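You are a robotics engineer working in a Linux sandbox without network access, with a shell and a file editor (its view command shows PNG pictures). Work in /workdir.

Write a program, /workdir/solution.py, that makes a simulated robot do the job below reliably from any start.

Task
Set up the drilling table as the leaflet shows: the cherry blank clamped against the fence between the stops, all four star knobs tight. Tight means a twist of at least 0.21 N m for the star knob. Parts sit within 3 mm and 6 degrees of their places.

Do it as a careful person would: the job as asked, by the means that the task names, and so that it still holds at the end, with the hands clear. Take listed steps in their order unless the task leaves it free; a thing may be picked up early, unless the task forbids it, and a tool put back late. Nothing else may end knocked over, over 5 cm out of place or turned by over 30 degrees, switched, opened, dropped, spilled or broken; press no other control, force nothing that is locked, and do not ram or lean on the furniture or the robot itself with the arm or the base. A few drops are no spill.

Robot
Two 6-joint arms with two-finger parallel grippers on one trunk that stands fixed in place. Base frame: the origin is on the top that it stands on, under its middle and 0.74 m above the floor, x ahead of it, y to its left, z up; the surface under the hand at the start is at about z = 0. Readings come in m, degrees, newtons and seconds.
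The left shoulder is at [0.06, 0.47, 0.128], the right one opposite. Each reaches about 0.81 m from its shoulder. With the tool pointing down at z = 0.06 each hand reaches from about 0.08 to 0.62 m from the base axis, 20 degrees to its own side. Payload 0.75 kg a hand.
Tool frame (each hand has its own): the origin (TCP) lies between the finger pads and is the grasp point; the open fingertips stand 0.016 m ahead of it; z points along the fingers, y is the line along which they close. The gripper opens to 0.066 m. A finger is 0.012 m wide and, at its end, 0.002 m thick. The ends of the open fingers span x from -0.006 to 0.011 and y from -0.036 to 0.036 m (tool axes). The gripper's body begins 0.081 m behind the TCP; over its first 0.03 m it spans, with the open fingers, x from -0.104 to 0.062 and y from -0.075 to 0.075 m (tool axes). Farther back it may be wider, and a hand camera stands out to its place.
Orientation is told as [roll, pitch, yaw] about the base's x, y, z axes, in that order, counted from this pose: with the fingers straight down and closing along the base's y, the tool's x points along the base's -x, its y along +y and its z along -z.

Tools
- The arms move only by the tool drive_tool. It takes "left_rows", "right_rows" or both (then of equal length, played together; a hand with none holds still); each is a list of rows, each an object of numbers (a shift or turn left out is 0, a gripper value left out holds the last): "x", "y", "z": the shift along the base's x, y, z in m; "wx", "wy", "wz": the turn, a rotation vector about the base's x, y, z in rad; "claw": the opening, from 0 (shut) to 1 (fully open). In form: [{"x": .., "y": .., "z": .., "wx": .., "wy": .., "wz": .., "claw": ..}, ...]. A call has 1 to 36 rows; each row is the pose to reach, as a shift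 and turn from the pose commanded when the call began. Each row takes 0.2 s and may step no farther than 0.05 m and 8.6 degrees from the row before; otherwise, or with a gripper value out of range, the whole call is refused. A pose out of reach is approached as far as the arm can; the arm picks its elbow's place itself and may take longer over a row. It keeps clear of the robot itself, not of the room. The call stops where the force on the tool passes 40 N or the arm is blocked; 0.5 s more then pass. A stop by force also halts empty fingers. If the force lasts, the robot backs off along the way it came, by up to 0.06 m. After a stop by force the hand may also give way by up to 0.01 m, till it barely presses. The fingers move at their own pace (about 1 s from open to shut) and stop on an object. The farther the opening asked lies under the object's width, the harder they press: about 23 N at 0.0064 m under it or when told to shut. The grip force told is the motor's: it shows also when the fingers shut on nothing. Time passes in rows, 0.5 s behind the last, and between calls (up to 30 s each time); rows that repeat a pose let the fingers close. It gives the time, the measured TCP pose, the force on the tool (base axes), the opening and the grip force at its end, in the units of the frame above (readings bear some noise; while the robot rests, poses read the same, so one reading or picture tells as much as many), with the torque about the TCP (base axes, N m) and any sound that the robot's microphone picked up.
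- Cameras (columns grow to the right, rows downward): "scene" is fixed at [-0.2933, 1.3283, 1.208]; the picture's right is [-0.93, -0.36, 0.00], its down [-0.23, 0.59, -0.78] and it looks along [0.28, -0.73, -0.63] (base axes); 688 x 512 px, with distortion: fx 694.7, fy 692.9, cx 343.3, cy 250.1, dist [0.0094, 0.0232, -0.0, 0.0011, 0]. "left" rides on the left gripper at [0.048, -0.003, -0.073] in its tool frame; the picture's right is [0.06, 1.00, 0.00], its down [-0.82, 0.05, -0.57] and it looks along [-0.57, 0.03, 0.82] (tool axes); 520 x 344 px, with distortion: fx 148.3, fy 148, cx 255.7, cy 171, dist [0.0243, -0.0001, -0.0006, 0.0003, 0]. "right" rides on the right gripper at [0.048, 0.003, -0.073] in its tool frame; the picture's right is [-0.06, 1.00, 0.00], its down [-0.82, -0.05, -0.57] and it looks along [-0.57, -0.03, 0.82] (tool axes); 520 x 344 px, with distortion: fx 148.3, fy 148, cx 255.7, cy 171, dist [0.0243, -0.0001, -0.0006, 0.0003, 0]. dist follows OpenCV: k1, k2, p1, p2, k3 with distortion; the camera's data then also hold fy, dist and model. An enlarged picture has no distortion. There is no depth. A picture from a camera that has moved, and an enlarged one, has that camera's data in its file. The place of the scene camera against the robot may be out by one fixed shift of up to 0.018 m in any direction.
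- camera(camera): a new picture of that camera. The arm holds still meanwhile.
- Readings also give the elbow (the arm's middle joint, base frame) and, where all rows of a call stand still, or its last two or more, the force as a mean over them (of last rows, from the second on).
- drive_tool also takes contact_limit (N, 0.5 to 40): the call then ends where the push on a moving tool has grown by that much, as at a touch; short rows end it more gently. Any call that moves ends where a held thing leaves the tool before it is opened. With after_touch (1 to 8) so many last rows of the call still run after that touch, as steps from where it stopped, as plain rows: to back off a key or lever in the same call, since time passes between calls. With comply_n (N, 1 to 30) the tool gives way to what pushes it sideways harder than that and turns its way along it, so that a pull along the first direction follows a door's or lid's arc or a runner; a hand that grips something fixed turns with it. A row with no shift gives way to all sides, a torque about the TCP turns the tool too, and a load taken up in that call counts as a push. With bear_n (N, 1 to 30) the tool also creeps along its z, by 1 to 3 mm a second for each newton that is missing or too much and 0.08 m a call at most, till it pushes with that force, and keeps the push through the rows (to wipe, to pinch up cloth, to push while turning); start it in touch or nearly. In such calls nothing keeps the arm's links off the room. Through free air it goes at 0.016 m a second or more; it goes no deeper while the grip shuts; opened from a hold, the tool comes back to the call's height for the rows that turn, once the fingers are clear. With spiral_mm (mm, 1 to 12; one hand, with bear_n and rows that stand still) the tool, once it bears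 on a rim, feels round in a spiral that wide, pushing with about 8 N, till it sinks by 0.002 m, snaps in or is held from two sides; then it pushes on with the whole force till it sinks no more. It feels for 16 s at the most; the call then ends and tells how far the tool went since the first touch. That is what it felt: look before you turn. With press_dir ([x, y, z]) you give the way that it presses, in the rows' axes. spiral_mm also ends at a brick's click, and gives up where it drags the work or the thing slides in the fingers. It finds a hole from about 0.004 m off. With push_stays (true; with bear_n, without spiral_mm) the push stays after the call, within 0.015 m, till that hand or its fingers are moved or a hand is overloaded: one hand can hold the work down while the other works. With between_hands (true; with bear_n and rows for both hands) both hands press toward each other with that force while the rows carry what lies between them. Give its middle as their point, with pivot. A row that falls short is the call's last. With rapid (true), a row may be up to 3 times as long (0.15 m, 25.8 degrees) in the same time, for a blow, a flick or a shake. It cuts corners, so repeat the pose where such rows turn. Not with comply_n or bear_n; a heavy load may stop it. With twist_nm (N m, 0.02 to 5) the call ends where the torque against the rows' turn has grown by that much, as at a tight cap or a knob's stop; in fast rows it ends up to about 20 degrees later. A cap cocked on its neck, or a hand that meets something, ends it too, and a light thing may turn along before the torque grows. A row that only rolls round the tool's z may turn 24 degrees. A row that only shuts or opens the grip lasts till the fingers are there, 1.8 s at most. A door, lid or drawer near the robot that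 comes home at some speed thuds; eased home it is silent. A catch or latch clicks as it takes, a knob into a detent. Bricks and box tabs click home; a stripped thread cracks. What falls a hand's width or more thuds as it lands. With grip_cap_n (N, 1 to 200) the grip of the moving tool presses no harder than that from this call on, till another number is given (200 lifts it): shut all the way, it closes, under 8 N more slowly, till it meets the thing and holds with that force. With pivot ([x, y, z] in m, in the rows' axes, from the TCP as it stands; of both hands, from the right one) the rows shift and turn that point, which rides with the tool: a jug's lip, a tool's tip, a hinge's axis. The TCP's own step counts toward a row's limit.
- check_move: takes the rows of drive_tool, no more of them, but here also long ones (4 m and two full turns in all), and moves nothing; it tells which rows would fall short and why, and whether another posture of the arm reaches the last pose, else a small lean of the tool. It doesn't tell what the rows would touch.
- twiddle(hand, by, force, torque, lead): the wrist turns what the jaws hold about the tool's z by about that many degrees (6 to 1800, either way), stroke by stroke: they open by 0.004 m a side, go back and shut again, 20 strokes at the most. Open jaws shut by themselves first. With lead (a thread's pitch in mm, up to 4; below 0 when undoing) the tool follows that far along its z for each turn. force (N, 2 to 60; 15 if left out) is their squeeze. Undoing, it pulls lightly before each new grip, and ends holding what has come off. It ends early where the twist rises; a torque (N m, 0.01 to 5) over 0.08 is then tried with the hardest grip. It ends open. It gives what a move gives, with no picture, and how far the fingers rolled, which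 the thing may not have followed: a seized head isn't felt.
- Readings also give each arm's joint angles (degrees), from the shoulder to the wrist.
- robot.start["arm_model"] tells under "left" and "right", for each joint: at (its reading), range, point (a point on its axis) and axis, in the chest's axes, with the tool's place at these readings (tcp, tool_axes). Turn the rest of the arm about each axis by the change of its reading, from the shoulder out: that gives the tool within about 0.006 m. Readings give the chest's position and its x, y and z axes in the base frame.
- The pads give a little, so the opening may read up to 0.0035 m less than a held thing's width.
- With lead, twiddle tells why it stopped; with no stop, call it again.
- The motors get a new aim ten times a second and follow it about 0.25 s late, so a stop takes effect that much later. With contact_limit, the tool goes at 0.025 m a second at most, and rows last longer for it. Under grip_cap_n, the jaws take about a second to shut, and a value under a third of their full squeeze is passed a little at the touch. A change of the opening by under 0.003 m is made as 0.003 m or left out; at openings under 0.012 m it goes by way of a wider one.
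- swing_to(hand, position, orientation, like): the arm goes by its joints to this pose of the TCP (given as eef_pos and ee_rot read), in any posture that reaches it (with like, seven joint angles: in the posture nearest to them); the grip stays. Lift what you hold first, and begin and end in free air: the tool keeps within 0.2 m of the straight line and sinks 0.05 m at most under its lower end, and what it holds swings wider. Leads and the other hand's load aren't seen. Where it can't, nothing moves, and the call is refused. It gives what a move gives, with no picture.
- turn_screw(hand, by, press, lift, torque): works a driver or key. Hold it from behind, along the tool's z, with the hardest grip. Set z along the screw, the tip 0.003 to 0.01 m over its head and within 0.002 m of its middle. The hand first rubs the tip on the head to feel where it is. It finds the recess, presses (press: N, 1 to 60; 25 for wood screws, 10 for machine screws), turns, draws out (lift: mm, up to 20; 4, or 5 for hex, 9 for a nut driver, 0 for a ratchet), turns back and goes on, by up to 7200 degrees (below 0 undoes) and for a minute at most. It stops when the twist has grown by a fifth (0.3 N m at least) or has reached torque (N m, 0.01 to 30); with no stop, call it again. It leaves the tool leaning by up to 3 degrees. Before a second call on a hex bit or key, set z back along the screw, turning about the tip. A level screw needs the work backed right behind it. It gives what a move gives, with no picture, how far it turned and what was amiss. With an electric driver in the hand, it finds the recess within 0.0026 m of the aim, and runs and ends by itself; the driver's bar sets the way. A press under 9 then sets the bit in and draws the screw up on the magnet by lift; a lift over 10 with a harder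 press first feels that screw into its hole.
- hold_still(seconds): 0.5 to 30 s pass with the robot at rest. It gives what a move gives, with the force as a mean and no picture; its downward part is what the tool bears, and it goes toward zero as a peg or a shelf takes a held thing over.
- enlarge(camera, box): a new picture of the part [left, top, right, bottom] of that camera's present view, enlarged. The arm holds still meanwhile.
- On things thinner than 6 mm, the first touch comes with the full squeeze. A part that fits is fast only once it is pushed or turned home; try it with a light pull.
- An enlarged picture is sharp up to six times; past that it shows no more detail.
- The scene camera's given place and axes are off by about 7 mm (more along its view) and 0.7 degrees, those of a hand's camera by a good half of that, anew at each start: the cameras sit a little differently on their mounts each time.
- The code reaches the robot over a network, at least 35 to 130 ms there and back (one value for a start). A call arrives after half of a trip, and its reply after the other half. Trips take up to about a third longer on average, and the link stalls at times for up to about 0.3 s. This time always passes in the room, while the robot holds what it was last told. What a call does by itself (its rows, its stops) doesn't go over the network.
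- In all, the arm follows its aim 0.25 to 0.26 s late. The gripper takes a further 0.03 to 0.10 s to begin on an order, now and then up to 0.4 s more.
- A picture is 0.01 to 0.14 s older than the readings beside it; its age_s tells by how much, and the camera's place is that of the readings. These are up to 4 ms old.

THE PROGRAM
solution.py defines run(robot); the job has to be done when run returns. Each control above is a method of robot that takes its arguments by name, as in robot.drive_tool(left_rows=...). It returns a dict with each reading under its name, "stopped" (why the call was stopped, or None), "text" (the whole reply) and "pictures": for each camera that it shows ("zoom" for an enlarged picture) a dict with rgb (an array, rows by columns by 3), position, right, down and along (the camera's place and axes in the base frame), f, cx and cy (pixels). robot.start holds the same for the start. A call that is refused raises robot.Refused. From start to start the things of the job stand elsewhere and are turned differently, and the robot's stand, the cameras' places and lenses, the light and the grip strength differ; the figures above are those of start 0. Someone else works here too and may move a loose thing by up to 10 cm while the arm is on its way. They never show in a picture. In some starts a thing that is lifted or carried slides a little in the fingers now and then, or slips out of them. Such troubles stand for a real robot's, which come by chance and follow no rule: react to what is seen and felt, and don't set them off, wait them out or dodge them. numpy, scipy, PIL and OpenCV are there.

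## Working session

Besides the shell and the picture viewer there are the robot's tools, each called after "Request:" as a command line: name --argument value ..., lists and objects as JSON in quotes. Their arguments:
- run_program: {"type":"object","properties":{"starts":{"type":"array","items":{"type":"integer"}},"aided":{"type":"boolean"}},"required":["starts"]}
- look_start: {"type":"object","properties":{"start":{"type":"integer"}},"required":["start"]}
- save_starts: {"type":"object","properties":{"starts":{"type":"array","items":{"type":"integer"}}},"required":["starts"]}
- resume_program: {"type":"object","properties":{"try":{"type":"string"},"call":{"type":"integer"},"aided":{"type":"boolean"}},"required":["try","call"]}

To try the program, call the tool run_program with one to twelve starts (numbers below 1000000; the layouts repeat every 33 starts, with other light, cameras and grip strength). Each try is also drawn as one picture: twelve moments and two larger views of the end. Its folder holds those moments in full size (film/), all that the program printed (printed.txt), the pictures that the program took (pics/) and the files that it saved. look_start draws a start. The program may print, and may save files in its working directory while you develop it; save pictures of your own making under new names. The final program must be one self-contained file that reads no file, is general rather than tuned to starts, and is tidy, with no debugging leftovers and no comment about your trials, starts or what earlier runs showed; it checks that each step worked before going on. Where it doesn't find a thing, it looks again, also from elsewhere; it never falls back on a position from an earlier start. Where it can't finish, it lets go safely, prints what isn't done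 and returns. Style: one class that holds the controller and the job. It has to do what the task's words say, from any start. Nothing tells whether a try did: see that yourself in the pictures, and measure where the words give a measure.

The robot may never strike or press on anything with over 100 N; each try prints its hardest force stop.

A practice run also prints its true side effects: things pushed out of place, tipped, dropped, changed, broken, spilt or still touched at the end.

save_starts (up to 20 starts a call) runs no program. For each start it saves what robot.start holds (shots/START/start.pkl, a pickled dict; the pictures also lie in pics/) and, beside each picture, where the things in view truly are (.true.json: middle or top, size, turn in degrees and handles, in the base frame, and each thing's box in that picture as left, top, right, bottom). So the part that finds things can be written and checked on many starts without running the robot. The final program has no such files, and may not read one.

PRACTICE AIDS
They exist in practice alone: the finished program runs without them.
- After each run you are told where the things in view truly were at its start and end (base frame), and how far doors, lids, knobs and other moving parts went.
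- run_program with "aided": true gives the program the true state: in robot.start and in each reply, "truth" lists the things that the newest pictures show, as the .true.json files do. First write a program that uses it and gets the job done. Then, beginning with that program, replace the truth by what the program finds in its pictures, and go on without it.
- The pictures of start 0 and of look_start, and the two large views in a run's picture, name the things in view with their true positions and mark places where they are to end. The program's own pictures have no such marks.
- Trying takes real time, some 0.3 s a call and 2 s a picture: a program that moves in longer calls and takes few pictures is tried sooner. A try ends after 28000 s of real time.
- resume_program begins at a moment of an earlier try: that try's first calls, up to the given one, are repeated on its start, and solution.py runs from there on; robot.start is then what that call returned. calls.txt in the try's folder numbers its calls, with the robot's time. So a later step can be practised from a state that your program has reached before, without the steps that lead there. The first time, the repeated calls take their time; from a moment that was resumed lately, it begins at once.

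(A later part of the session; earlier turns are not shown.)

```bash
cd /workdir && cat src/40_job.py
```

```text
# ---------------------------------------------------------------- the job

SIDESTEPS = (0.0, 1.0, -1.0, 0.5)     # each new search for a part looks from a little aside of the others


def make_seat(model, pose, entry=0.0, slack=3.0, leeway=2.8):
    """Where a part belongs. Its fit begins entry millimetres above that; it is home slack above and leeway beside."""
    return Record(model=model, poses=alike(model, pose), entry=entry * MM, slack=slack * MM, leeway=leeway * MM)


def nearest(poses, pose):
    """The one of these poses that is turned most like the other."""
    return min(poses, key=lambda each: norm(gap(each, pose)[3:]))


def sits(part, seat):
    miss = gap(nearest(seat.poses, part.pose), part.pose)
    skew = (11 if part.model is KNOB else 5) * DEG
    return norm(miss[:2]) < seat.leeway and abs(miss[2]) < 1.2 * seat.slack and norm(miss[3:]) < skew


class DrillingTableJob:
    """Drives both arms, keeps track of the parts and works through the leaflet."""

    def __init__(self, robot):
        self.robot = robot
        self.readings = robot.start
        self.arms = [make_arm(robot.start, hand) for hand in ("left", "right")]
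        self.table = None
        self.leaflet, self.parts, self.landmarks = [], [], []
        self.busy = self.arms[1]
        self.searches = 0     # how often the part that is wanted has been searched for
        for arm in self.arms:
            self.update(arm)
            arm.command = arm.joints + play(arm, arm.joints)[0]

    # ------------------------------------------------------------ moving

    def update(self, arm):
        rough = np.radians(self.readings[arm.name + "_joint angles"])[MOVING]
        exact = backward(arm, read_pose(self.readings, arm.name), rough)
        arm.joints = rough if exact is None else exact
        arm.opening = self.readings[arm.name + "_grip_width"]

    def pose(self, arm):
        return true_pose(arm, arm.joints)

    def send(self, arm, aims, opening=None, **options):
        """Commands these joint angles, each in as few rows as may be; tells whether they all ran."""
        commands = [arm.command]
        for aim in aims:
            commands += short_steps(arm, commands[-1], aim)
        for first in range(1, len(commands), 36):
            chunk = commands[first:first + 36]
            self.readings = self.robot.drive_tool(**rows_for(arm, chunk, opening), **options)
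            arm.command = chunk[-1]
            for each in self.arms:
                self.update(each)
            if self.readings["stopped"] or any("out of reach" in key for key in self.readings):
                middle, half = play(arm, arm.joints)
                arm.command, arm.moves = arm.joints + np.clip(0, middle - half, middle + half), 0
                return False
        return True

    def allows(self, arm, path, opening):
        """Asks the robot whether the arm could follow this path without meeting the robot's own body."""
        if abs(arm.opening - opening) > 3 * MM:     # the robot judges by the fingers as they stand
            self.send(arm, [arm.command], opening)
        commands = lead(arm, path)
        del commands[-5:-1]
        while len(commands) > 36:
            del commands[:len(commands) - 16:2]
        return not any("fall short" in key for key in self.robot.check_move(**rows_for(arm, commands, None)))

    def drive(self, arm, path, touching=False, **options):
        """Leads the joints through a list of angles; tells whether nothing stopped them."""
        commands = lead(arm, path)
        if "twist_nm" in options:     # a stop by torque takes its axis from the first row, which has to be a plain turn
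            commands[0] = arm.command + (path[0] - arm.joints) / 2
        if not self.send(arm, commands, **options):
            return False
        if not touching:
            arm.moves += 1
            arm.command = arm.command + max(1 / arm.moves, 0.35) * (arm.joints - path[-1])
        return True

    def follow(self, arm, poses, **options):
        """Moves the tool through poses that lie close together."""
        path = path_through(arm, poses, arm.joints)
        return path is not None and self.drive(arm, path, **options)

    def straight(self, arm, goal, stride=0.012, **options):
        return self.follow(arm, line(self.pose(arm), goal, stride), **options)

    def settle(self, arm, goal, tolerance, **options):
        """Moves straight to the goal, and again while the tool ends beside it."""
        for _ in range(4):
            if not self.straight(arm, goal, **options) or norm(gap(self.pose(arm), goal)[:3] * (1, 1, 0.3)) < tolerance:
                return

    def route(self, arm, goal):
        """Joint angles that lead up, across above all low things, and down to the goal.

        Where the leaflet or the robot's stand is in the way, the hand crosses nearer to its shoulder or farther ahead.
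        """
        start, points = self.pose(arm), hand_points(arm.opening, arm.grip, arm.held and arm.held.model)
        up, down, tall = aloft(arm, start, points), aloft(arm, goal, points), ROBOT + self.leaflet
        for retreat, ahead in [(0.0, 0.0)] + [way * step for step in np.arange(0.04, 0.25, 0.04) for way in np.eye(2)]:
            ends = [joints_for(arm, aloft(arm, shift(ahead) @ pose, points, retreat)) for pose in (up, down)]
            if ends[0] is None or ends[1] is None:
                continue
            first, last = (true_pose(arm, joints) for joints in ends)
            count = int(max(norm(gap(first, last)[:3]) / 0.025, np.abs(ends[1] - ends[0]).max() / (5 * DEG))) + 2
            across = [aloft(arm, true_pose(arm, joints), points) for joints in np.linspace(*ends, count)]
            path = path_through(arm, line(start, up, 0.025) + line(up, first, 0.025)[:-1] + across[:-1]
                                + line(last, down, 0.025) + line(down, goal, 0.025), arm.joints)
            if path and min(spare(arm, joints) for joints in path) > min(1 * DEG, spare(arm, arm.joints) - 1 * DEG):
                room = [clearance(carry(true_pose(arm, joints), points), tall) for joints in [arm.joints] + path]
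                if min(room) > min(20 * MM, room[0] - 3 * MM, room[-1] - 3 * MM):
                    return path
        return None

    def call_on(self, arm):
        """Gets the other arm out of this one's way."""
        if self.busy and self.busy is not arm:
            self.park(self.busy)
        arm.trim = np.zeros(6)

    def travel(self, arm, goal, **options):
        """Goes to a pose through free air."""
        self.call_on(arm)
        self.busy, path = arm, self.route(arm, goal)
        return path is not None and self.drive(arm, path, **options)

    def park(self, arm):
        self.travel(arm, tool_pose((0.27, 0.44 * arm.side, 0.24), 0.0))
        self.busy = None

    def claw(self, arm, opening):
        """Eases whatever push the hand has, and then moves the fingers."""
        middle, half = play(arm, arm.joints)
        if np.any(np.abs(arm.command - arm.joints - middle) > 0.5 * half + 0.2 * DEG):
            self.send(arm, [arm.joints + middle])
        self.send(arm, [arm.command], opening)

    # ------------------------------------------------------------ looking

    def eye(self, arm):
        return self.pose(arm) @ from_vector(arm.errors[6:12]) @ arm.mount

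    def picture(self, arm):
        view = make_view(self.robot.camera(camera=arm.name)["pictures"][arm.name], self.eye(arm), arm.balance)
        view.masks = self.masks(arm)
        return view

    def close_up(self, arm, view, points):
        """An enlarged view of these points."""
        pixels = np.clip(project(view, points)[0], 0, view.size)
        half = view.size * np.clip(np.max(np.ptp(pixels, axis=0) / view.size) * 0.62, 0.18, 0.4)
        middle = np.clip((pixels.min(0) + pixels.max(0)) / 2, half, view.size - half)
        reply = self.robot.enlarge(camera=arm.name, box=[int(side) for side in np.r_[middle - half, middle + half]])
        close = make_view(reply["pictures"]["zoom"], view.pose, arm.balance)
        close.masks = view.masks
        return close

    def masks(self, arm):
        return [(finger_model(arm.opening, 1.5), self.pose(arm))] + ROBOT

    def things(self, *without):
        """All that is known to stand on the bench or to be held."""
        for arm in self.arms:
            if arm.held:
                arm.held.pose = self.pose(arm) @ arm.grip
        bodies = [(part.model, part.pose) for part in self.parts if not among(part, without)]
        return bodies + self.leaflet + ([] if among(TABLE, without) else [(TABLE, self.table)])

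    # ------------------------------------------------------------ calibrating

    def find_fingers(self, arm):
        """Learns where the camera sits from where it sees the fingers."""
        tool, fingers = self.pose(arm), [(finger_model(arm.opening), self.pose(arm))]
        wide = self.picture(arm)
        wide.masks = []
        views = [wide, self.close_up(arm, wide, carry(tool, fingers[0][0].points))]
        starts = [start for spread in (4, 8) for start in search(wide, fingers, tool, doubt_of(spread, 0.3), keep=5)]
        fit = max((refine(views, fingers, tool, doubt_of(4.5, 0.3), start=start) for start in starts),
                  key=lambda each: each.share)
        if fit.share > 0.8:
            arm.mount = inverse(tool) @ inverse(fit.move) @ tool @ arm.mount
        return fit.share > 0.8

    def whiten(self, arm, view):
        """Learns the camera's colour cast from the grey bench."""
        hide(view, view.masks)
        colours, shown = seen_from_above(view, GROUND)
        colours = colours[shown > 0]
        tints = tint(colours)
        counts, reds, greens = np.histogram2d(*tints.T, bins=41, range=[(-0.3, 0.3)] * 2,
                                              weights=colours.mean(1) < np.percentile(colours.mean(1), 70))
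        red, green = np.unravel_index(cv2.GaussianBlur(counts, (0, 0), 1.5).argmax(), counts.shape)
        bench = np.median(colours[np.linalg.norm(tints - (reds[red], greens[green]), axis=1) < 0.05], 0)
        arm.balance = arm.balance * bench.mean() / bench

    def learn(self, arm, fit):
        """Corrects the arm's errors by a fit of the table, and trims away what they leave unexplained."""
        before = true_pose(arm, arm.joints) @ from_vector(arm.errors[6:12])
        seen = inverse(fit.move) @ before
        arm.trim = np.zeros(6)
        noise = fit.doubt + doubt_of(0.5, 0.12)
        start = arm.errors
        for _ in range(3):
            rates = error_rates(arm)
            miss = to_vector(inverse(self.pose(arm) @ from_vector(arm.errors[6:12])) @ seen)
            gain = arm.doubt @ rates.T @ np.linalg.inv(rates @ arm.doubt @ rates.T + noise)
            arm.errors = start + gain @ (miss + rates @ (arm.errors - start))
        arm.doubt = arm.doubt - gain @ rates @ arm.doubt
        arm.doubt = (arm.doubt + arm.doubt.T) / 2
        arm.trim = gap(self.pose(arm), seen @ inverse(from_vector(arm.errors[6:12])))

    def sight_table(self, arm, views):
        """Places the hand and its views by the table and by what is fast on it; tells whether that worked."""
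        arm.doubt[12:, 12:] += doubt_of((0.3, 0.3, 0), (0, 0, 0.03))     # the table may slide a little
        bodies = [(TABLE, self.table)] + [(part.model, part.pose) for part in self.landmarks]
        rates, others = error_rates(arm), self.things(TABLE, *self.landmarks)
        for doubt in (doubt_of(1.2, 0.3), doubt_of(6, 1.5)):
            fit = match(views, bodies, self.pose(arm), 4 * rates @ arm.doubt @ rates.T + doubt, others)
            if fit.share > 0.6 and fit.count >= 60:
                break
        else:
            return False
        self.learn(arm, fit)
        for view in views:
            view.pose, view.masks = self.eye(arm), self.masks(arm)
        return True

    def find_table(self, arm):
        """The arm's first sight of the table, which may be anywhere ahead of the robot."""
        for x, y in ((0.33, 0.06), (0.25, 0.02), (0.38, 0.16), (0.25, 0.2), (0.3, -0.03)):
            pose = tool_pose((x, y * arm.side, 0.23), 0.0, 10 * DEG)
            if not (self.travel(arm, pose, opening=FULL_OPENING) and self.find_fingers(arm)):
                continue
            self.whiten(arm, self.picture(arm))
            view = self.picture(arm)
            hide(view, view.masks)
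            places = [place for z in np.arange(-45, 46, 15)
                      for place in spot([view], TABLE, TABLE.lyings[0], GROUND + z * MM * Z, [], 2)]
            places.sort(key=lambda pair: -pair[0])
            fits = [(match([view], [(TABLE, pose)], raised(pose, TOP * MM), doubt_of(10, (4, 4, 3)), enough=1.0), pose)
                    for _, spotted in places[:4] for pose in ways_to_lie(TABLE, spotted)]
            fit, pose = max(fits, key=lambda pair: pair[0].share, default=(None, None))
            if fit and fit.share > 0.78:
                if self.table is None:
                    self.table = flat(*pose[:2, 3], heading(pose))
                self.learn(arm, Record(move=fit.move @ pose @ inverse(self.table), doubt=doubt_of(1, 0.3)))
                return True
        return False

    def calibrate(self, arm):
        """Looks at the table from all round, so that the arm's errors can be told apart."""
        outward = self.table[:2, 3] - arm.shoulder[:2]
        bearing = np.arctan2(outward[1], outward[0])
        views = []
        for back, aside, height, yaw, tilt, roll in ((0.14, 0.0, 0.17, 0, 0, 0), (0.11, 0.07, 0.16, -70, 0, 10),
                                                     (0.12, 0.02, 0.15, -130, -12, 0), (0.20, 0.0, 0.14, 0, 28, -12),
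                                                     (0.11, -0.07, 0.16, 70, 0, -10), (0.12, -0.02, 0.15, 130, -12, 0),
                                                     (0.08, 0.0, 0.14, 0, 15, 12)):
            place = carry(flat(*arm.shoulder[:2], bearing), (min(norm(outward) - back, 0.5), aside, height))
            if self.travel(arm, tool_pose(place, bearing + yaw * DEG, tilt * DEG) @ turn(X, roll * DEG)):
                view = self.picture(arm)
                if self.sight_table(arm, [view]):
                    views.append(view)
        if views and not self.leaflet:
            self.find_leaflet(views)
        if arm is self.arms[0]:
            drift = flat(*arm.errors[12:14], arm.errors[17])
            self.table = inverse(drift) @ self.table
            self.leaflet = [(model, inverse(drift) @ pose) for model, pose in self.leaflet]
            arm.errors[12:] = to_vector(inverse(drift) @ from_vector(arm.errors[12:]))
        return len(views) >= 3

    # ------------------------------------------------------------ finding the parts

    def find_leaflet(self, views):
        """The leaflet's easel stands somewhere behind the table, where the hands have to keep clear of it."""
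        views = sorted(views, key=lambda view: -view.pose[0, 2])[:4]
        fits = []
        for y in np.arange(-0.16, 0.17, 0.08):
            pose = self.table @ shift(0.17, y)
            fits.append(match(views, [(LEAFLET, pose)], pose, doubt_of((30, 35, 1), (0.3, 0.3, 8)), self.things(), 1.0))
            fits[-1].pose = fits[-1].move @ pose
        fit = max(fits, key=lambda each: each.share * min(each.count, 150))
        if fit.share > 0.6:
            self.leaflet = [(LEAFLET, fit.pose)]

    def survey_views(self, arm):
        """Pictures of the arm's side of the bench, from above."""
        views = []
        for bearing, reach, tilt in ((5, 0.27, -28), (60, 0.27, -28), (110, 0.27, -28),
                                     (78, 0.40, -15), (40, 0.40, -15), (5, 0.40, -15),
                                     (15, 0.51, 0), (48, 0.51, 0), (76, 0.51, 0)):
            bearing = -arm.side * (bearing + 8 * SIDESTEPS[self.searches]) * DEG
            for nearer in (0.0, 0.05, 0.1):
                place = carry(flat(*arm.shoulder[:2], bearing), (reach - nearer, 0, 0.2))
                pose = tool_pose(place, bearing, tilt * DEG + nearer * 3)
                if clearance(carry(pose, hand_points(FULL_OPENING)), self.leaflet) > 25 * MM:
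                    if self.travel(arm, pose, opening=FULL_OPENING):
                        views.append(self.picture(arm))
                    break
        return views

    def is_new(self, part, pose):
        """Whether a part seen at this pose is none of the others."""
        others = [(other.model, other.pose) for other in self.parts
                  if other is not part and (among(other.model, (part.model, RACK)) or not other.fitted)]
        return stands_free(part.model, pose, others)

    def sightings(self, views, model, lyings, keep, former):
        """The poses in which the views seem to show parts of this kind, the likeliest first."""
        others, found = self.things(), []
        ground = ground_with(others if len(lyings) > 1 else [(TABLE, self.table)])
        places = [place for lying in lyings for place in spot(views, model, lying, ground, others + ROBOT, keep)]
        for score, pose in places + [(0.2, part.pose) for part in former if part.model is model]:
            fits = [identify([view], model, pose, doubt_of((4, 4, 2), (1, 1, 5)), others)
                    for view in best_views(views, model, pose)[:2]]
            fit = max(fits, key=lambda each: each.share * (each.count > 12))
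            if fit.share > (0.6 if len(lyings) == 1 else 0.3):
                found.append((fit.share + score / 2, fit.pose))
        return [pose for _, pose in sorted(found, key=lambda pair: -pair[0])]

    def take_stock(self, views, upset):
        """Finds anew all parts that are not fitted yet; those of the kind that may have fallen get a close look."""
        former = [part for part in self.parts if not part.fitted]
        self.parts = [part for part in self.parts if part.fitted]
        for view in views:
            hide(view, view.masks + self.things())
        for model, number in sorted(KIT, key=lambda pair: pair[0] is upset):
            missing, tried = number - sum(part.model is model for part in self.parts), []
            lyings = model.lyings if model is upset else model.lyings[:1]
            for pose in self.sightings(views, model, lyings, missing + 4, former) if missing else []:
                part, place = Record(model=model, pose=pose, fitted=model is RACK), carry(pose, model.middle)[:2]
                fresh = self.is_new(part, pose) and all(norm(place - other) > 20 * MM for other in tried)
                if missing and fresh and len(tried) < 8:
                    tried.append(place)
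                    if model is not upset or self.look_over(part, self.recognise):
                        self.parts.append(part)
                        missing -= 1
                        for view in views:
                            hide(view, [(model, part.pose)])

    def survey(self, upset=None):
        arms = sorted(self.arms, key=lambda arm: arm is not self.busy)
        self.take_stock([view for arm in arms for view in self.survey_views(arm)], upset)
```

```bash
cd /workdir && cat src/50_pick.py
```

```text
    # ------------------------------------------------------------ choosing grips

    def options(self, model, poses, rise, *without):
        """The arms and grips that can hold a part at any of these poses, each with its effort."""
        others, found = self.things(*without) + ROBOT, []
        for number, grip in enumerate(grips(model)):
            points = hand_points(grip.opening)
            found += [Record(cost=effort(arm, pose @ grip.tool, rise, points, others), key=(arm.name, number), arm=arm,
                             grip=grip, tool=pose @ grip.tool, roll=np.eye(4)) for arm in self.arms for pose in poses]
        return sorted((option for option in found if option.cost < np.inf), key=lambda option: option.cost)

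    def leaning(self, part, take):
        """The same grip with the hand leaning a little away from the nearest post; the part tilts as it is gripped."""
        roll = turn(X, np.sign(off_post(take.tool) @ take.tool[:2, 1]) * 8 * DEG, PAD - 4 * MM * Z)
        cost = effort(take.arm, take.tool @ roll, 45 * MM, hand_points(take.grip.opening), self.things(part) + ROBOT)
        return Record(**{**vars(take), "tool": take.tool @ roll, "roll": roll, "cost": max(cost, take.cost) + 3})

    def efforts(self, model, poses, rise, *without):
        """For each arm and grip, the least effort with which it holds a part at one of these poses."""
        return {option.key: option.cost for option in self.options(model, poses, rise, *without)[::-1]}

    def resting_places(self, model, lying, *taken):
        """Free places where a part can wait for a new grip: within the reach of both arms, or where it has fallen."""
        spots = [self.table @ shift(-165 * MM, y * MM) for y in (0, 90, -90)]
        if model is not FENCE and not toppled(lying.pose):
            spots.insert(0, self.table @ shift(-65 * MM, 0, TOP * MM))
        spots += [shift(*carry(part.pose, model.middle)[:2]) for part in taken if toppled(part.pose)]
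        yaws = range(0, 360 if toppled(lying.pose) else 360 // model.symmetry, 30)
        others = self.things(*taken) + ROBOT
        return [pose for pose in (spot @ turn(Z, yaw * DEG) @ lying.pose for spot in spots for yaw in yaws)
                if clearance(carry(raised(pose, 20 * MM), model.points), others) > 12 * MM
                and clearance(carry(raised(pose, 5 * MM), model.points), others) > 4 * MM]

    def halts(self, model, ends, *taken):
        """Resting places, each with the effort from there to the seat for every grip that brings the part there.

        A fallen part may rest in any of its ways to lie, and goes on from each to a better one.
        """
        found, ahead = [], ends
        for lying in model.lyings if any(toppled(part.pose) for part in taken) else model.lyings[:1]:
            for pose in self.resting_places(model, lying, *taken):
                here = self.efforts(model, alike(model, pose), 45 * MM, *taken)
                onward = 6 + min((here[key] + ahead[key] for key in here if key in ahead), default=np.inf)
                found.append(Record(pose=pose, costs={key: cost + onward for key, cost in here.items()}))
            ahead = {key: cost + AWKWARD for key, cost in ends.items()}
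            for halt in found:
                ahead.update({key: cost for key, cost in halt.costs.items() if cost < ahead.get(key, np.inf)})
        return found

    def can_take(self, arm, tool, lift, opening):
        """Whether the arm gets to this pose from above, and back."""
        self.call_on(arm)
        above = withdrawn(tool, lift)
        path = self.route(arm, above)
        dip = path and path_through(arm, line(above, tool, 10 * MM) + line(tool, above, 10 * MM), path[-1])
        return bool(dip) and self.allows(arm, path + dip, opening)

    def plan(self, seat, parts, failed):
        """The easiest way to get one of these parts to the seat, if need be by way of a resting place.

        failed lists the arms and grips that have let the job down; they count as harder.
        """
        model, parts = seat.model, [part for part in parts if not toppled(part.pose)] or parts[:1]
        taken = parts if len(parts) == 1 else []     # a part that is sure to be taken is in the way of nothing
        ends = {key: 1.5 * cost for key, cost in self.efforts(model, seat.poses, seat.entry + 6 * MM, *taken).items()}
        takes = [(part, take) for part in parts for take in self.options(model, alike(model, part.pose), 45 * MM, part)]
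        takes += [(part, self.leaning(part, take)) for part, take in takes if norm(off_post(take.tool)) < 0.19]

        def plans():
            for part, take in takes:
                cost = take.cost + take.grip.cost
                cost += sum((take.key[0] == key[0]) + 2 * (take.key == key) for key in failed)
                direct = ends.get(take.key, np.inf) + AWKWARD * toppled(part.pose)
                yield Record(cost=cost + direct, part=part, take=take, via=None)
                for halt in halts:
                    yield Record(cost=cost + halt.costs.get(take.key, np.inf), part=part, take=take, via=halt.pose)

        halts, refused = [], []
        for limit in (AWKWARD, 1000):
            for plan in sorted(plans(), key=lambda each: each.cost):
                take = plan.take
                if plan.cost < limit and not among(take, refused):
                    if self.can_take(take.arm, take.tool, headroom(plan.part, take.tool), take.grip.opening):
                        return plan
                    refused.append(take)
            if takes and not halts:
                halts = self.halts(model, ends, *taken)
        return None

    # ------------------------------------------------------------ picking up

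    def views_of(self, arm, model, pose):
        """A wide and a close view of a part; where the table is near, it places the hand first."""
        wide = self.picture(arm)
        views = [wide, self.close_up(arm, wide, carry(pose, model.corners))]
        if covers(TABLE, self.table, pose[:3, 3]):
            self.sight_table(arm, views)
        return views

    def examine(self, arm, part, doubt=doubt_of((4, 4, 2), (1.5, 1.5, 4))):
        """Measures a part from close by; tells whether it is there."""
        fit = identify(self.views_of(arm, part.model, part.pose), part.model, part.pose, doubt, self.things(part))
        if fit.share > 0.4:
            part.pose = fit.pose
        return fit.share > 0.4

    def recognise(self, arm, part):
        """Finds from close by how a part lies that may have fallen over; tells whether it is there."""
        model, others = part.model, self.things(part)
        views = self.views_of(arm, model, part.pose)
        hide(views[0], views[0].masks + others)
        middle, reach = carry(part.pose, model.middle), int(model.radius / CELL) + 24
        cell = ((middle - GROUND[0, 0]) / CELL).astype(int)
        ground = ground_with(others)[max(cell[0] - reach, 0):cell[0] + reach, max(cell[1] - reach, 0):cell[1] + reach]
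        poses = [pose for lying in model.lyings for _, pose in spot(views[:1], model, lying, ground, others, 2)
                 if norm((carry(pose, model.middle) - middle)[:2]) < 15 * MM + model.radius / 2]
        fits = [identify(views, model, pose, doubt_of((4, 4, max(spread, 2)), (spread, spread, 6)), others)
                for pose in [part.pose] + poses for spread in (0.6, 2, 9)]
        fits = [fit for fit in fits if fit.share > 0.48 and fit.count >= 30
                and self.is_new(part, fit.pose) and rests(model, fit.pose, others)]
        if fits:
            part.pose = likeliest(views[0], model, fits, others).pose
        return bool(fits)

    def look_over(self, part, look):
        """Looks at a part from above, if need be from several sides; tells whether that found it."""
        middle, points = carry(part.pose, part.model.middle), hand_points(FULL_OPENING)
        others, stations = self.things() + ROBOT, []
        for arm in self.arms:
            bearing = np.arctan2(*(middle - arm.shoulder)[1::-1])
            for yaw in bearing + (np.array([0, -60, 60]) + 25 * SIDESTEPS[self.searches]) * DEG:
                ways = []
                for back, tilt, height in product((0.03, 0.08), (5, 25, -20), (0.075, 0.1, 0.13)):
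                    tool = tool_pose(carry(flat(*middle[:2], yaw, middle[2]), (-back, 0, height)), yaw, tilt * DEG)
                    if clearance(carry(tool, points), others) > 15 * MM:
                        cost = effort(arm, tool, 0, points, others) + 40 * (height + back) + 2 * (arm is not self.busy)
                        ways.append((cost, arm, tool))
                stations += sorted(ways, key=lambda way: way[0])[:1]
        stations = sorted((way for way in stations if way[0] < np.inf), key=lambda way: way[0])
        return any(self.travel(arm, tool, opening=FULL_OPENING) and look(arm, part) for _, arm, tool in stations[:2])

    def find_again(self, part):
        """Looks for a part that may have slipped or tipped: first where it was, then all over the bench."""
        if not self.look_over(part, self.recognise):
            self.survey(part.model)

    def check_grip(self, arm):
        """Measures how the part lies in the fingers; tells whether it is still there."""
        part = arm.held
        if abs(arm.opening - arm.width) > 7 * MM:
            return False
        views = self.views_of(arm, part.model, self.held_pose(arm))
        tool = self.pose(arm)
        fits = []
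        for doubt in (doubt_of((3, 1, 3), (1.5, 6, 2)), doubt_of((7, 1, 7), (2, 16, 3))):
            if not fits or fits[0].share < 0.5:
                fits.append(match(views, [(part.model, tool @ arm.grip)], tool @ shift(*PAD - 6 * MM * Z), doubt,
                                  self.things(part), 0.65))
        fit = max(fits, key=lambda each: each.share - 0.1 * (each is not fits[0]))
        if fit.share > 0.2:
            arm.grip = inverse(tool) @ fit.move @ tool @ arm.grip
        return fit.share > 0.2

    def pick(self, plan):
        """Goes to the part, looks at it again and lifts it; tells whether the hand holds it."""
        part, arm, grip, lift = plan.part, plan.take.arm, plan.take.grip, headroom(plan.part, plan.take.tool)
        if not self.travel(arm, withdrawn(plan.take.tool, lift), opening=grip.opening):
            return False
        if not self.examine(arm, part):
            self.survey(part.model)
            return False
        tool = nearest([pose @ grip.tool @ plan.take.roll for pose in alike(part.model, part.pose)], plan.take.tool)
        change = gap(plan.take.tool, tool)
        if norm(change[:3]) > 12 * MM or norm(change[3:]) > 12 * DEG:
            return False
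        self.settle(arm, withdrawn(tool, lift - 14 * MM), 1.5 * MM)
        self.straight(arm, tool, 6 * MM)
        if norm(gap(self.pose(arm), tool)[:3]) > 2.5 * MM:
            self.straight(arm, tool, touching=True)
        if norm(gap(self.pose(arm), tool)[:3]) < 6 * MM:
            self.claw(arm, 0.0)
            arm.held, arm.width, arm.source = part, grip.width, Record(tool=tool, pose=tool @ inverse(grip.tool))
            arm.grip = inverse(grip.tool @ shift(*(inverse(tool) @ self.pose(arm))[:3, 3] * (1, 0, 1)))
            if abs(arm.opening - grip.width) < 7 * MM:
                self.straight(arm, withdrawn(tool, 35 * MM))
                if self.check_grip(arm):
                    return True
                if abs(arm.opening - grip.width) < 7 * MM:
                    self.straight(arm, tool)
            arm.held, part.pose = None, arm.source.pose
            self.claw(arm, grip.opening)
        self.straight(arm, withdrawn(tool, lift))
        self.find_again(part)
        return False

    # ------------------------------------------------------------ putting down

    def held_pose(self, arm):
        return self.pose(arm) @ arm.grip

    def approach(self, arm, seat):
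        """Carries the held part to just above the seat, by sight; gives the pose that it is to sink to."""
        points, others = hand_points(arm.width + 10 * MM), self.things(arm.held)
        goal = min(seat.poses,
                   key=lambda pose: effort(arm, pose @ inverse(arm.grip), seat.entry + 6 * MM, points, others))
        if not self.travel(arm, raised(goal, seat.entry + 9 * MM) @ inverse(arm.grip)):
            return None
        for _ in range(2):
            if not self.check_grip(arm):
                return None
            self.settle(arm, raised(goal, seat.entry + 4 * MM) @ inverse(arm.grip), 0.9 * MM)
        return goal

    def height(self, arm, goal):
        return gap(goal, self.held_pose(arm))[2]

    def lower(self, arm, goal, level):
        """Lowers the held part, in steps too short to press hard, to this height; tells whether it got there."""
        left, stalls = self.height(arm, goal), 0
        while left > level + 0.5 * MM and stalls < (1 if left < level + 2.5 * MM else 2):
            step = 4.5 * MM if level else np.clip(left - 10 * MM, 4.5 * MM, 10 * MM)
            aim = raised(goal, max(left - step, level - 3 * MM))
            if not self.straight(arm, aim @ inverse(arm.grip), step / 2, touching=True):
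                return False
            before, left = left, self.height(arm, goal)
            stalls = stalls + 1 if before - left < 1.2 * MM else 0
        return left < level + 2.5 * MM

    def feel(self, arm, goal, size):
        """Slides the held part round a spiral while it rests lightly, so that it drops into its fit."""
        centre, twist = raised(goal, self.height(arm, goal) - 2 * MM), min(size / arm.held.model.radius, 3 * DEG)
        poses = []
        for angle in np.linspace(0, 6 * np.pi, 29):
            swell = min(angle / (3 * np.pi), 1, 6 - angle / np.pi)
            sway = np.array([size * np.cos(angle), size * np.sin(angle), twist * np.sin(1.6 * angle)])
            poses.append(slid(centre, *swell * sway))
        self.follow(arm, [pose @ inverse(arm.grip) for pose in poses], touching=True)

    def sink(self, arm, seat, goal):
        """Brings the held part through the mouth of its seat and home; tells whether it is seen to sit there."""
        spread = np.array([0.6, 2.0 if seat.model is FENCE else 0.6]) * MM     # it is least sure along its length
        for attempt in range(7):
            if joints_for(arm, goal @ inverse(arm.grip)) is None:     # it has turned too far in the fingers
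                break
            aim = slid(goal, *spread * np.sqrt(attempt) * (np.cos(2.4 * attempt), np.sin(2.4 * attempt)))
            for level in [seat.entry - 5 * MM] * int(10 * MM < seat.entry < self.height(arm, goal) + 5 * MM) + [0]:
                if not self.lower(arm, aim, level):
                    self.feel(arm, aim, (2.0 + 0.3 * attempt) * MM)
                    self.lower(arm, aim, level)
                if not self.check_grip(arm):
                    return False
                tilt = lean(inverse(goal) @ self.held_pose(arm))
                if self.height(arm, goal) > level + seat.slack or tilt > 4 * DEG:
                    break
            else:
                return True
            clear = min(self.height(arm, goal) + 4 * MM + tilt * arm.held.model.radius, seat.entry + 6 * MM)
            self.straight(arm, raised(self.pose(arm), max(clear - self.height(arm, goal), 3 * MM)), touching=True)
            self.settle(arm, raised(aim, clear) @ inverse(arm.grip), 1.2 * MM, touching=clear < seat.entry + 3 * MM)
        return False

    def let_go(self, arm):
        """Opens the fingers and draws them off the part."""
        part, tool = arm.held, self.pose(arm)
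        part.pose, arm.held = tool @ arm.grip, None
        self.claw(arm, max(arm.width, arm.opening) + (16 if part.model is KNOB else 9) * MM)
        self.straight(arm, withdrawn(tool, headroom(part, tool)))

    def put_back(self, arm):
        """Sets down by touch alone whatever the fingers still hold.

        It goes back where it came from: as it lay, or else as the hand stood then. Failing both, it goes straight down.
        """
        if arm.opening > 4 * MM:
            model, source = arm.held.model, arm.source
            askew = standing_on(carry(source.pose, model.corners)[:, 2].min(), model, source.tool @ arm.grip)
            for goal in (source.pose, askew):
                if self.travel(arm, raised(goal, 30 * MM) @ inverse(arm.grip)):
                    break
            else:
                goal = standing_on(0.0, model, self.held_pose(arm))
            self.lower(arm, goal, 0)
        self.let_go(arm)

    def deliver(self, plan, seat):
        """Takes a part to the seat, or to the plan's resting place; tells whether all went as planned."""
        part, arm = plan.part, plan.take.arm
        if not self.pick(plan):
            return False
        seat = seat if plan.via is None else make_seat(part.model, plan.via)
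        goal = self.approach(arm, seat)
        sunk = goal is not None and self.sink(arm, seat, goal)
        lost = arm.opening < 4 * MM
        if sunk:
            self.let_go(arm)
        else:
            self.put_back(arm)
        if lost:
            self.survey(part.model)
        elif toppled(part.pose) or not self.examine(arm, part):
            self.find_again(part)
        elif sunk and not sits(part, seat):     # it may only have been seen at too flat an angle
            self.look_over(part, self.examine)
        return sunk and (plan.via is not None or sits(part, seat))

    def install(self, seat):
        """Fits one of the loose parts into the seat; gives that part."""
        failed, self.searches = [], 0
        for _ in range(18):
            parts = [part for part in self.parts if part.model is seat.model and not part.fitted]
            for part in parts:
                if sits(part, seat):
                    part.fitted = True
                    return part
            on_table = [part for part in parts if covers(TABLE, self.table, carry(part.pose, part.model.middle))]
            plan = self.plan(seat, on_table or parts, failed)
            if plan is None:
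                if self.searches == len(SIDESTEPS) - 1:
                    break
                self.searches += 1
                self.survey(seat.model)
            elif not self.deliver(plan, seat):
                failed.append(plan.take.key)
        raise RuntimeError(f"the {seat.model.name} is not in its place")
```

```bash
cd /workdir && cat src/60_knob.py
```

```text
    # ------------------------------------------------------------ tightening

    def choose_stroke(self, knob, seat):
        """The arm, its pose at the knob, and how far it can swing round the knob to either side."""
        others, points, strokes = self.things(knob) + ROBOT, hand_points(KNOB_OPENING), []
        middle = carry(seat, 15 * MM * Z)
        for arm in self.arms:
            bearing = np.arctan2(*(middle - arm.shoulder)[1::-1])
            for tilt in np.array([0, 12, 18, 24, 30, 36, 42]) * DEG:
                tool, worst = tool_pose(middle, bearing, tilt) @ shift(z=-8 * MM), 0.0
                for swing in np.arange(0, 61 if tilt else 121, 15):
                    worst = max(worst, *(effort(arm, turn(Z, side * swing * DEG, middle) @ tool, 4 * MM, points, others)
                                         for side in (-1, 1)))
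                    if swing and swing % 30 == 0 and worst < np.inf:
                        strokes.append(Record(cost=worst + 180 / swing, arm=arm, tool=tool, swing=swing * DEG))
        return min(strokes, key=lambda stroke: stroke.cost, default=None)

    def twist(self, arm, axis, angle, stride, torque):
        """Turns the gripped knob clockwise about an axis in the tool's frame, till it resists with this torque."""
        tool = self.pose(arm)
        poses = [raised(turn(Z, -step, carry(tool, axis)), -PITCH * step / (2 * np.pi)) @ tool
                 for step in np.linspace(0, angle, int(angle / stride) + 2)[1:]]
        return self.follow(arm, poses, touching=True, twist_nm=torque)

    def screw(self, knob, seat):
        """Turns a knob down its stud, stroke by stroke, and tightens it; tells whether it is down and tight."""
        stroke = self.choose_stroke(knob, seat)
        if stroke is None or not self.travel(stroke.arm, withdrawn(stroke.tool, 40 * MM), opening=KNOB_OPENING):
            return False
        arm, middle, notch = stroke.arm, seat[:3, 3], 2 * np.pi / KNOB.symmetry
        if not self.examine(arm, knob):
            return False
        self.settle(arm, withdrawn(stroke.tool, 25 * MM), 1.2 * MM)
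        self.straight(arm, stroke.tool, 6 * MM)
        axis = carry(inverse(stroke.tool), middle)
        phase, seated, tight = heading(knob.pose @ inverse(stroke.tool @ DOWN)) + notch / 2, False, False
        for _ in range(60):
            reach = min(stroke.swing + 10 * DEG, notch / 2 + 10 * DEG if seated else np.inf)
            now, start = heading(self.pose(arm) @ inverse(stroke.tool)), reach - (reach - phase) % notch
            angles = np.linspace(now, start, int(abs(start - now) / (7.5 * DEG)) + 2)
            tools = [turn(Z, angle, middle) @ stroke.tool for angle in angles]
            self.follow(arm, tools[1:])
            if norm(gap(self.pose(arm), tools[-1])[:3] * (1, 1, 0.4)) > 1.6 * MM:
                self.settle(arm, tools[-1], 1.4 * MM)
            self.claw(arm, 0.0)
            width = arm.opening
            if not 26 * MM < width < 41 * MM:
                break
            if seated:
                tight = not self.twist(arm, axis, 22 * DEG, 1.2 * DEG, TIGHT) or arm.opening > width + 0.8 * MM
                seated = False
            else:
                seated = not self.twist(arm, axis, start + stroke.swing, 6 * DEG, TIGHT / 2)
            phase, held = heading(self.pose(arm) @ inverse(stroke.tool)), arm.opening > 26 * MM
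            dragged = norm((carry(self.pose(arm), axis) - middle)[:2]) > 2.5 * MM
            self.claw(arm, KNOB_OPENING)
            if tight or not held:
                break
            if dragged:     # the knob is not where the hand took it to be, so the table may have slid
                arm.doubt[12:, 12:] += doubt_of((1.5, 1.5, 0), (0, 0, 0.2))
                self.sight_table(arm, [self.picture(arm)])
        self.straight(arm, withdrawn(self.pose(arm), 35 * MM), opening=KNOB_OPENING)
        return self.examine(arm, knob) and tight and held and gap(seat, knob.pose)[2] < 4.5 * MM

    def fit_knob(self, x, y, z):
        seat = self.table @ shift(x * MM, y * MM, z * MM)
        start = make_seat(KNOB, raised(seat, THREAD), entry=6.3, slack=4.3)
        start.poses = [start.poses[0] @ turn(Z, angle * DEG) for angle in range(0, 360, 15)]
        knob = self.install(start)
        if not any(self.screw(knob, seat) for _ in range(3)):
            raise RuntimeError("a star knob is not tight")

    # ------------------------------------------------------------ sliding the blank home

    def push(self, part, start, distance, opening):
        """Pushes a part with the fingertips along the x axis of start, which lies on its side; tells if it could."""
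        others, points, ways = self.things(part) + ROBOT, hand_points(opening), []
        for arm in self.arms:
            for yaw, tilt in [(0, tilt) for tilt in range(0, 49, 6)] + [(180, -tilt) for tilt in range(0, 49, 6)]:
                tool = tool_pose((0, 0, 7 * MM), yaw * DEG, tilt * DEG) @ shift(*-PAD)
                edge = carry(tool, finger_model(opening).points)
                tool = start @ shift(-edge[edge[:, 2] < part.model.top * MM, 0].max()) @ tool
                poses = [shift(*start[:3, 0] * step) @ tool for step in (-7 * MM, distance)]
                ways.append((max(effort(arm, pose, 25 * MM, points, others) for pose in poses), arm, tool))
        cost, arm, tool = min(ways, key=lambda way: way[0])
        way = start[:3, 0]
        behind = shift(*-way * 7 * MM) @ tool
        if cost == np.inf or not self.travel(arm, raised(behind, 30 * MM), opening=opening):
            return False
        self.sight_table(arm, [self.picture(arm)])
        self.settle(arm, raised(behind, 18 * MM), 1.5 * MM)
        self.straight(arm, behind, 6 * MM)
        done = -7 * MM
        while done < distance - 0.5 * MM:
            before = done
            self.straight(arm, shift(*way * min(done + 4 * MM, distance + 1 * MM)) @ tool, 2 * MM, touching=True)
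            done = gap(tool, self.pose(arm))[:3] @ way
            if done - before < 0.8 * MM:
                break
        back = shift(*-way * 6 * MM) @ self.pose(arm)
        self.follow(arm, line(self.pose(arm), back, 3 * MM) + line(back, raised(back, 40 * MM), 10 * MM))
        part.pose = shift(*way * max(done, 0)) @ part.pose
        return True

    def blank_home(self):
        """Where the blank belongs: against the fence, midway between the stops."""
        fence = self.fitted(FENCE)[0].pose
        sideways = np.mean([carry(inverse(fence), stop.pose[:3, 3])[1] for stop in self.fitted(STOP)])
        return fence @ shift(-FENCE.corners[:, 0].max() - BLANK.corners[:, 0].max(), sideways)

    def lies_home(self, blank):
        miss = inverse(self.blank_home()) @ blank.pose
        return miss[0, 3] - abs(wrap(heading(miss), np.pi)) * BLANK.corners[:, 1].max() > -2 * MM

    def nudge(self, blank, side, distance):
        """Pushes the blank along its length, from its end on this side; tells whether it could."""
        home = self.blank_home()
        miss = inverse(home) @ blank.pose
        middle = home @ flat(*miss[:2, 3], wrap(heading(miss), np.pi))
        clear_of_stop = min(-4 * MM, -20 * MM - miss[0, 3])
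        end = middle @ flat(clear_of_stop, side * BLANK.corners[:, 1].max(), -side * np.pi / 2)
        return self.push(blank, end, distance, 0.0) and self.examine(self.busy, blank)

    def slide_home(self, blank):
        """Pushes the blank in between the stops till it is seen to lie against the fence and in the table's middle."""
        home = self.blank_home()
        for attempt in range(5):
            short = -(inverse(home) @ blank.pose)[0, 3]
            if not self.push(blank, home @ shift(-short - BLANK.corners[:, 0].max()), short + 3 * MM, FULL_OPENING):
                break
            for pose in (blank.pose, *(blank.pose @ turn(Z, yaw * DEG) for yaw in (-4, 4))):
                blank.pose = pose
                if self.examine(self.busy, blank):
                    break
            else:
                self.look_over(blank, self.examine)
            miss, aside = inverse(home) @ blank.pose, (inverse(self.table) @ blank.pose)[1, 3]
            skew = wrap(heading(miss), np.pi)
            if self.lies_home(blank):
                if attempt > 1 or abs(aside) < 2.2 * MM or not self.nudge(blank, np.sign(aside), abs(aside) - 0.5 * MM):
                    break
            elif abs(skew) > 1.2 * DEG:     # a corner has caught on a stop
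                self.nudge(blank, np.sign(skew), max(np.sign(skew) * miss[1, 3], 0) + 1.5 * MM)
        if not self.lies_home(blank):
            raise RuntimeError("the blank does not lie against the fence")

    # ------------------------------------------------------------ the leaflet's steps

    def seat(self, model, x, y, z, entry):
        return make_seat(model, self.table @ shift(x * MM, y * MM, z * MM), entry)

    def fitted(self, model):
        return [part for part in self.parts if part.model is model and part.fitted]

    def prepare(self):
        for arm in self.arms:
            if not (self.find_table(arm) and self.calibrate(arm)):
                raise RuntimeError("the drilling table was not found")
        self.survey()

    def fit_insert(self):
        self.install(self.seat(INSERT, 20, 0, TOP - 18, 18))

    def fit_fence(self):
        seat = self.seat(FENCE, REAR, 0, TOP, REAR_TIP - TOP)
        self.install(seat).pose = seat.poses[0]

    def tighten_fence(self):
        for y in both(TRACK):
            self.fit_knob(REAR, y, TOP + FENCE.top)
        play_on_studs = doubt_of((0.6, 0.6, 0.02), (0.01, 0.01, 0.4))
        self.examine(self.busy, self.fitted(FENCE)[0], play_on_studs)
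        self.landmarks = self.fitted(FENCE)

    def fit_stops(self):
        for y in both(PIN):
            self.install(make_seat(STOP, self.fitted(FENCE)[0].pose @ shift(y=y * MM), FENCE.top))

    def fit_blank(self):
        """The blank is set down ahead of the stops, where the fingers have room, and slid from there."""
        home = self.blank_home()
        blank = self.install(make_seat(BLANK, home @ shift(-27 * MM), leeway=7))
        aside = (inverse(home) @ blank.pose)[1, 3]
        if abs(aside) > 2.5 * MM:
            self.nudge(blank, np.sign(aside), abs(aside) - 0.5 * MM)
        self.slide_home(blank)

    def fit_risers(self):
        for y in both(TRACK):
            self.install(self.seat(RISER, FRONT, y, TOP - 5, FRONT_TIP - TOP + 5))

    def fit_clamps(self):
        for y in both(TRACK):
            self.install(self.seat(CLAMP, FRONT, y, TOP + BLANK.top, FRONT_TIP - TOP - BLANK.top))

    def tighten_clamps(self):
        blank = self.fitted(BLANK)[0]
        if self.look_over(blank, self.examine) and not self.lies_home(blank):
            self.slide_home(blank)
        for y in both(TRACK):
            self.fit_knob(FRONT, y, TOP + BLANK.top + CLAMP.top)

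    def check_result(self):
        blank = self.fitted(BLANK)[0]
        if not (self.look_over(blank, self.examine) and self.lies_home(blank)):
            raise RuntimeError("the clamped blank is not seen to lie against the fence")

    def stand_down(self):
        """Sets down whatever is still held and takes the hands away."""
        for arm in self.arms:
            if arm.held:
                self.put_back(arm)
        if self.busy:
            self.send(self.busy, [self.busy.command], max(self.busy.opening, KNOB_OPENING))
            self.park(self.busy)

    def work(self):
        steps = {"find the table and the parts": self.prepare, "fit the backer insert": self.fit_insert,
                 "fit the fence": self.fit_fence, "tighten the fence's knobs": self.tighten_fence,
                 "fit the stops": self.fit_stops, "lay the blank against the fence": self.fit_blank,
                 "fit the risers": self.fit_risers, "fit the hold-down arms": self.fit_clamps,
                 "tighten the arms' knobs": self.tighten_clamps, "check the result": self.check_result}
        try:
            for name in list(steps):
                steps[name]()
                del steps[name]
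            print("The drilling table is set up.")
        except (RuntimeError, ValueError, cv2.error, self.robot.Refused) as trouble:
            print(f"Stopped: {trouble}. Not done: {'; '.join(steps)}.")
        self.stand_down()


def run(robot):
    DrillingTableJob(robot).work()
```

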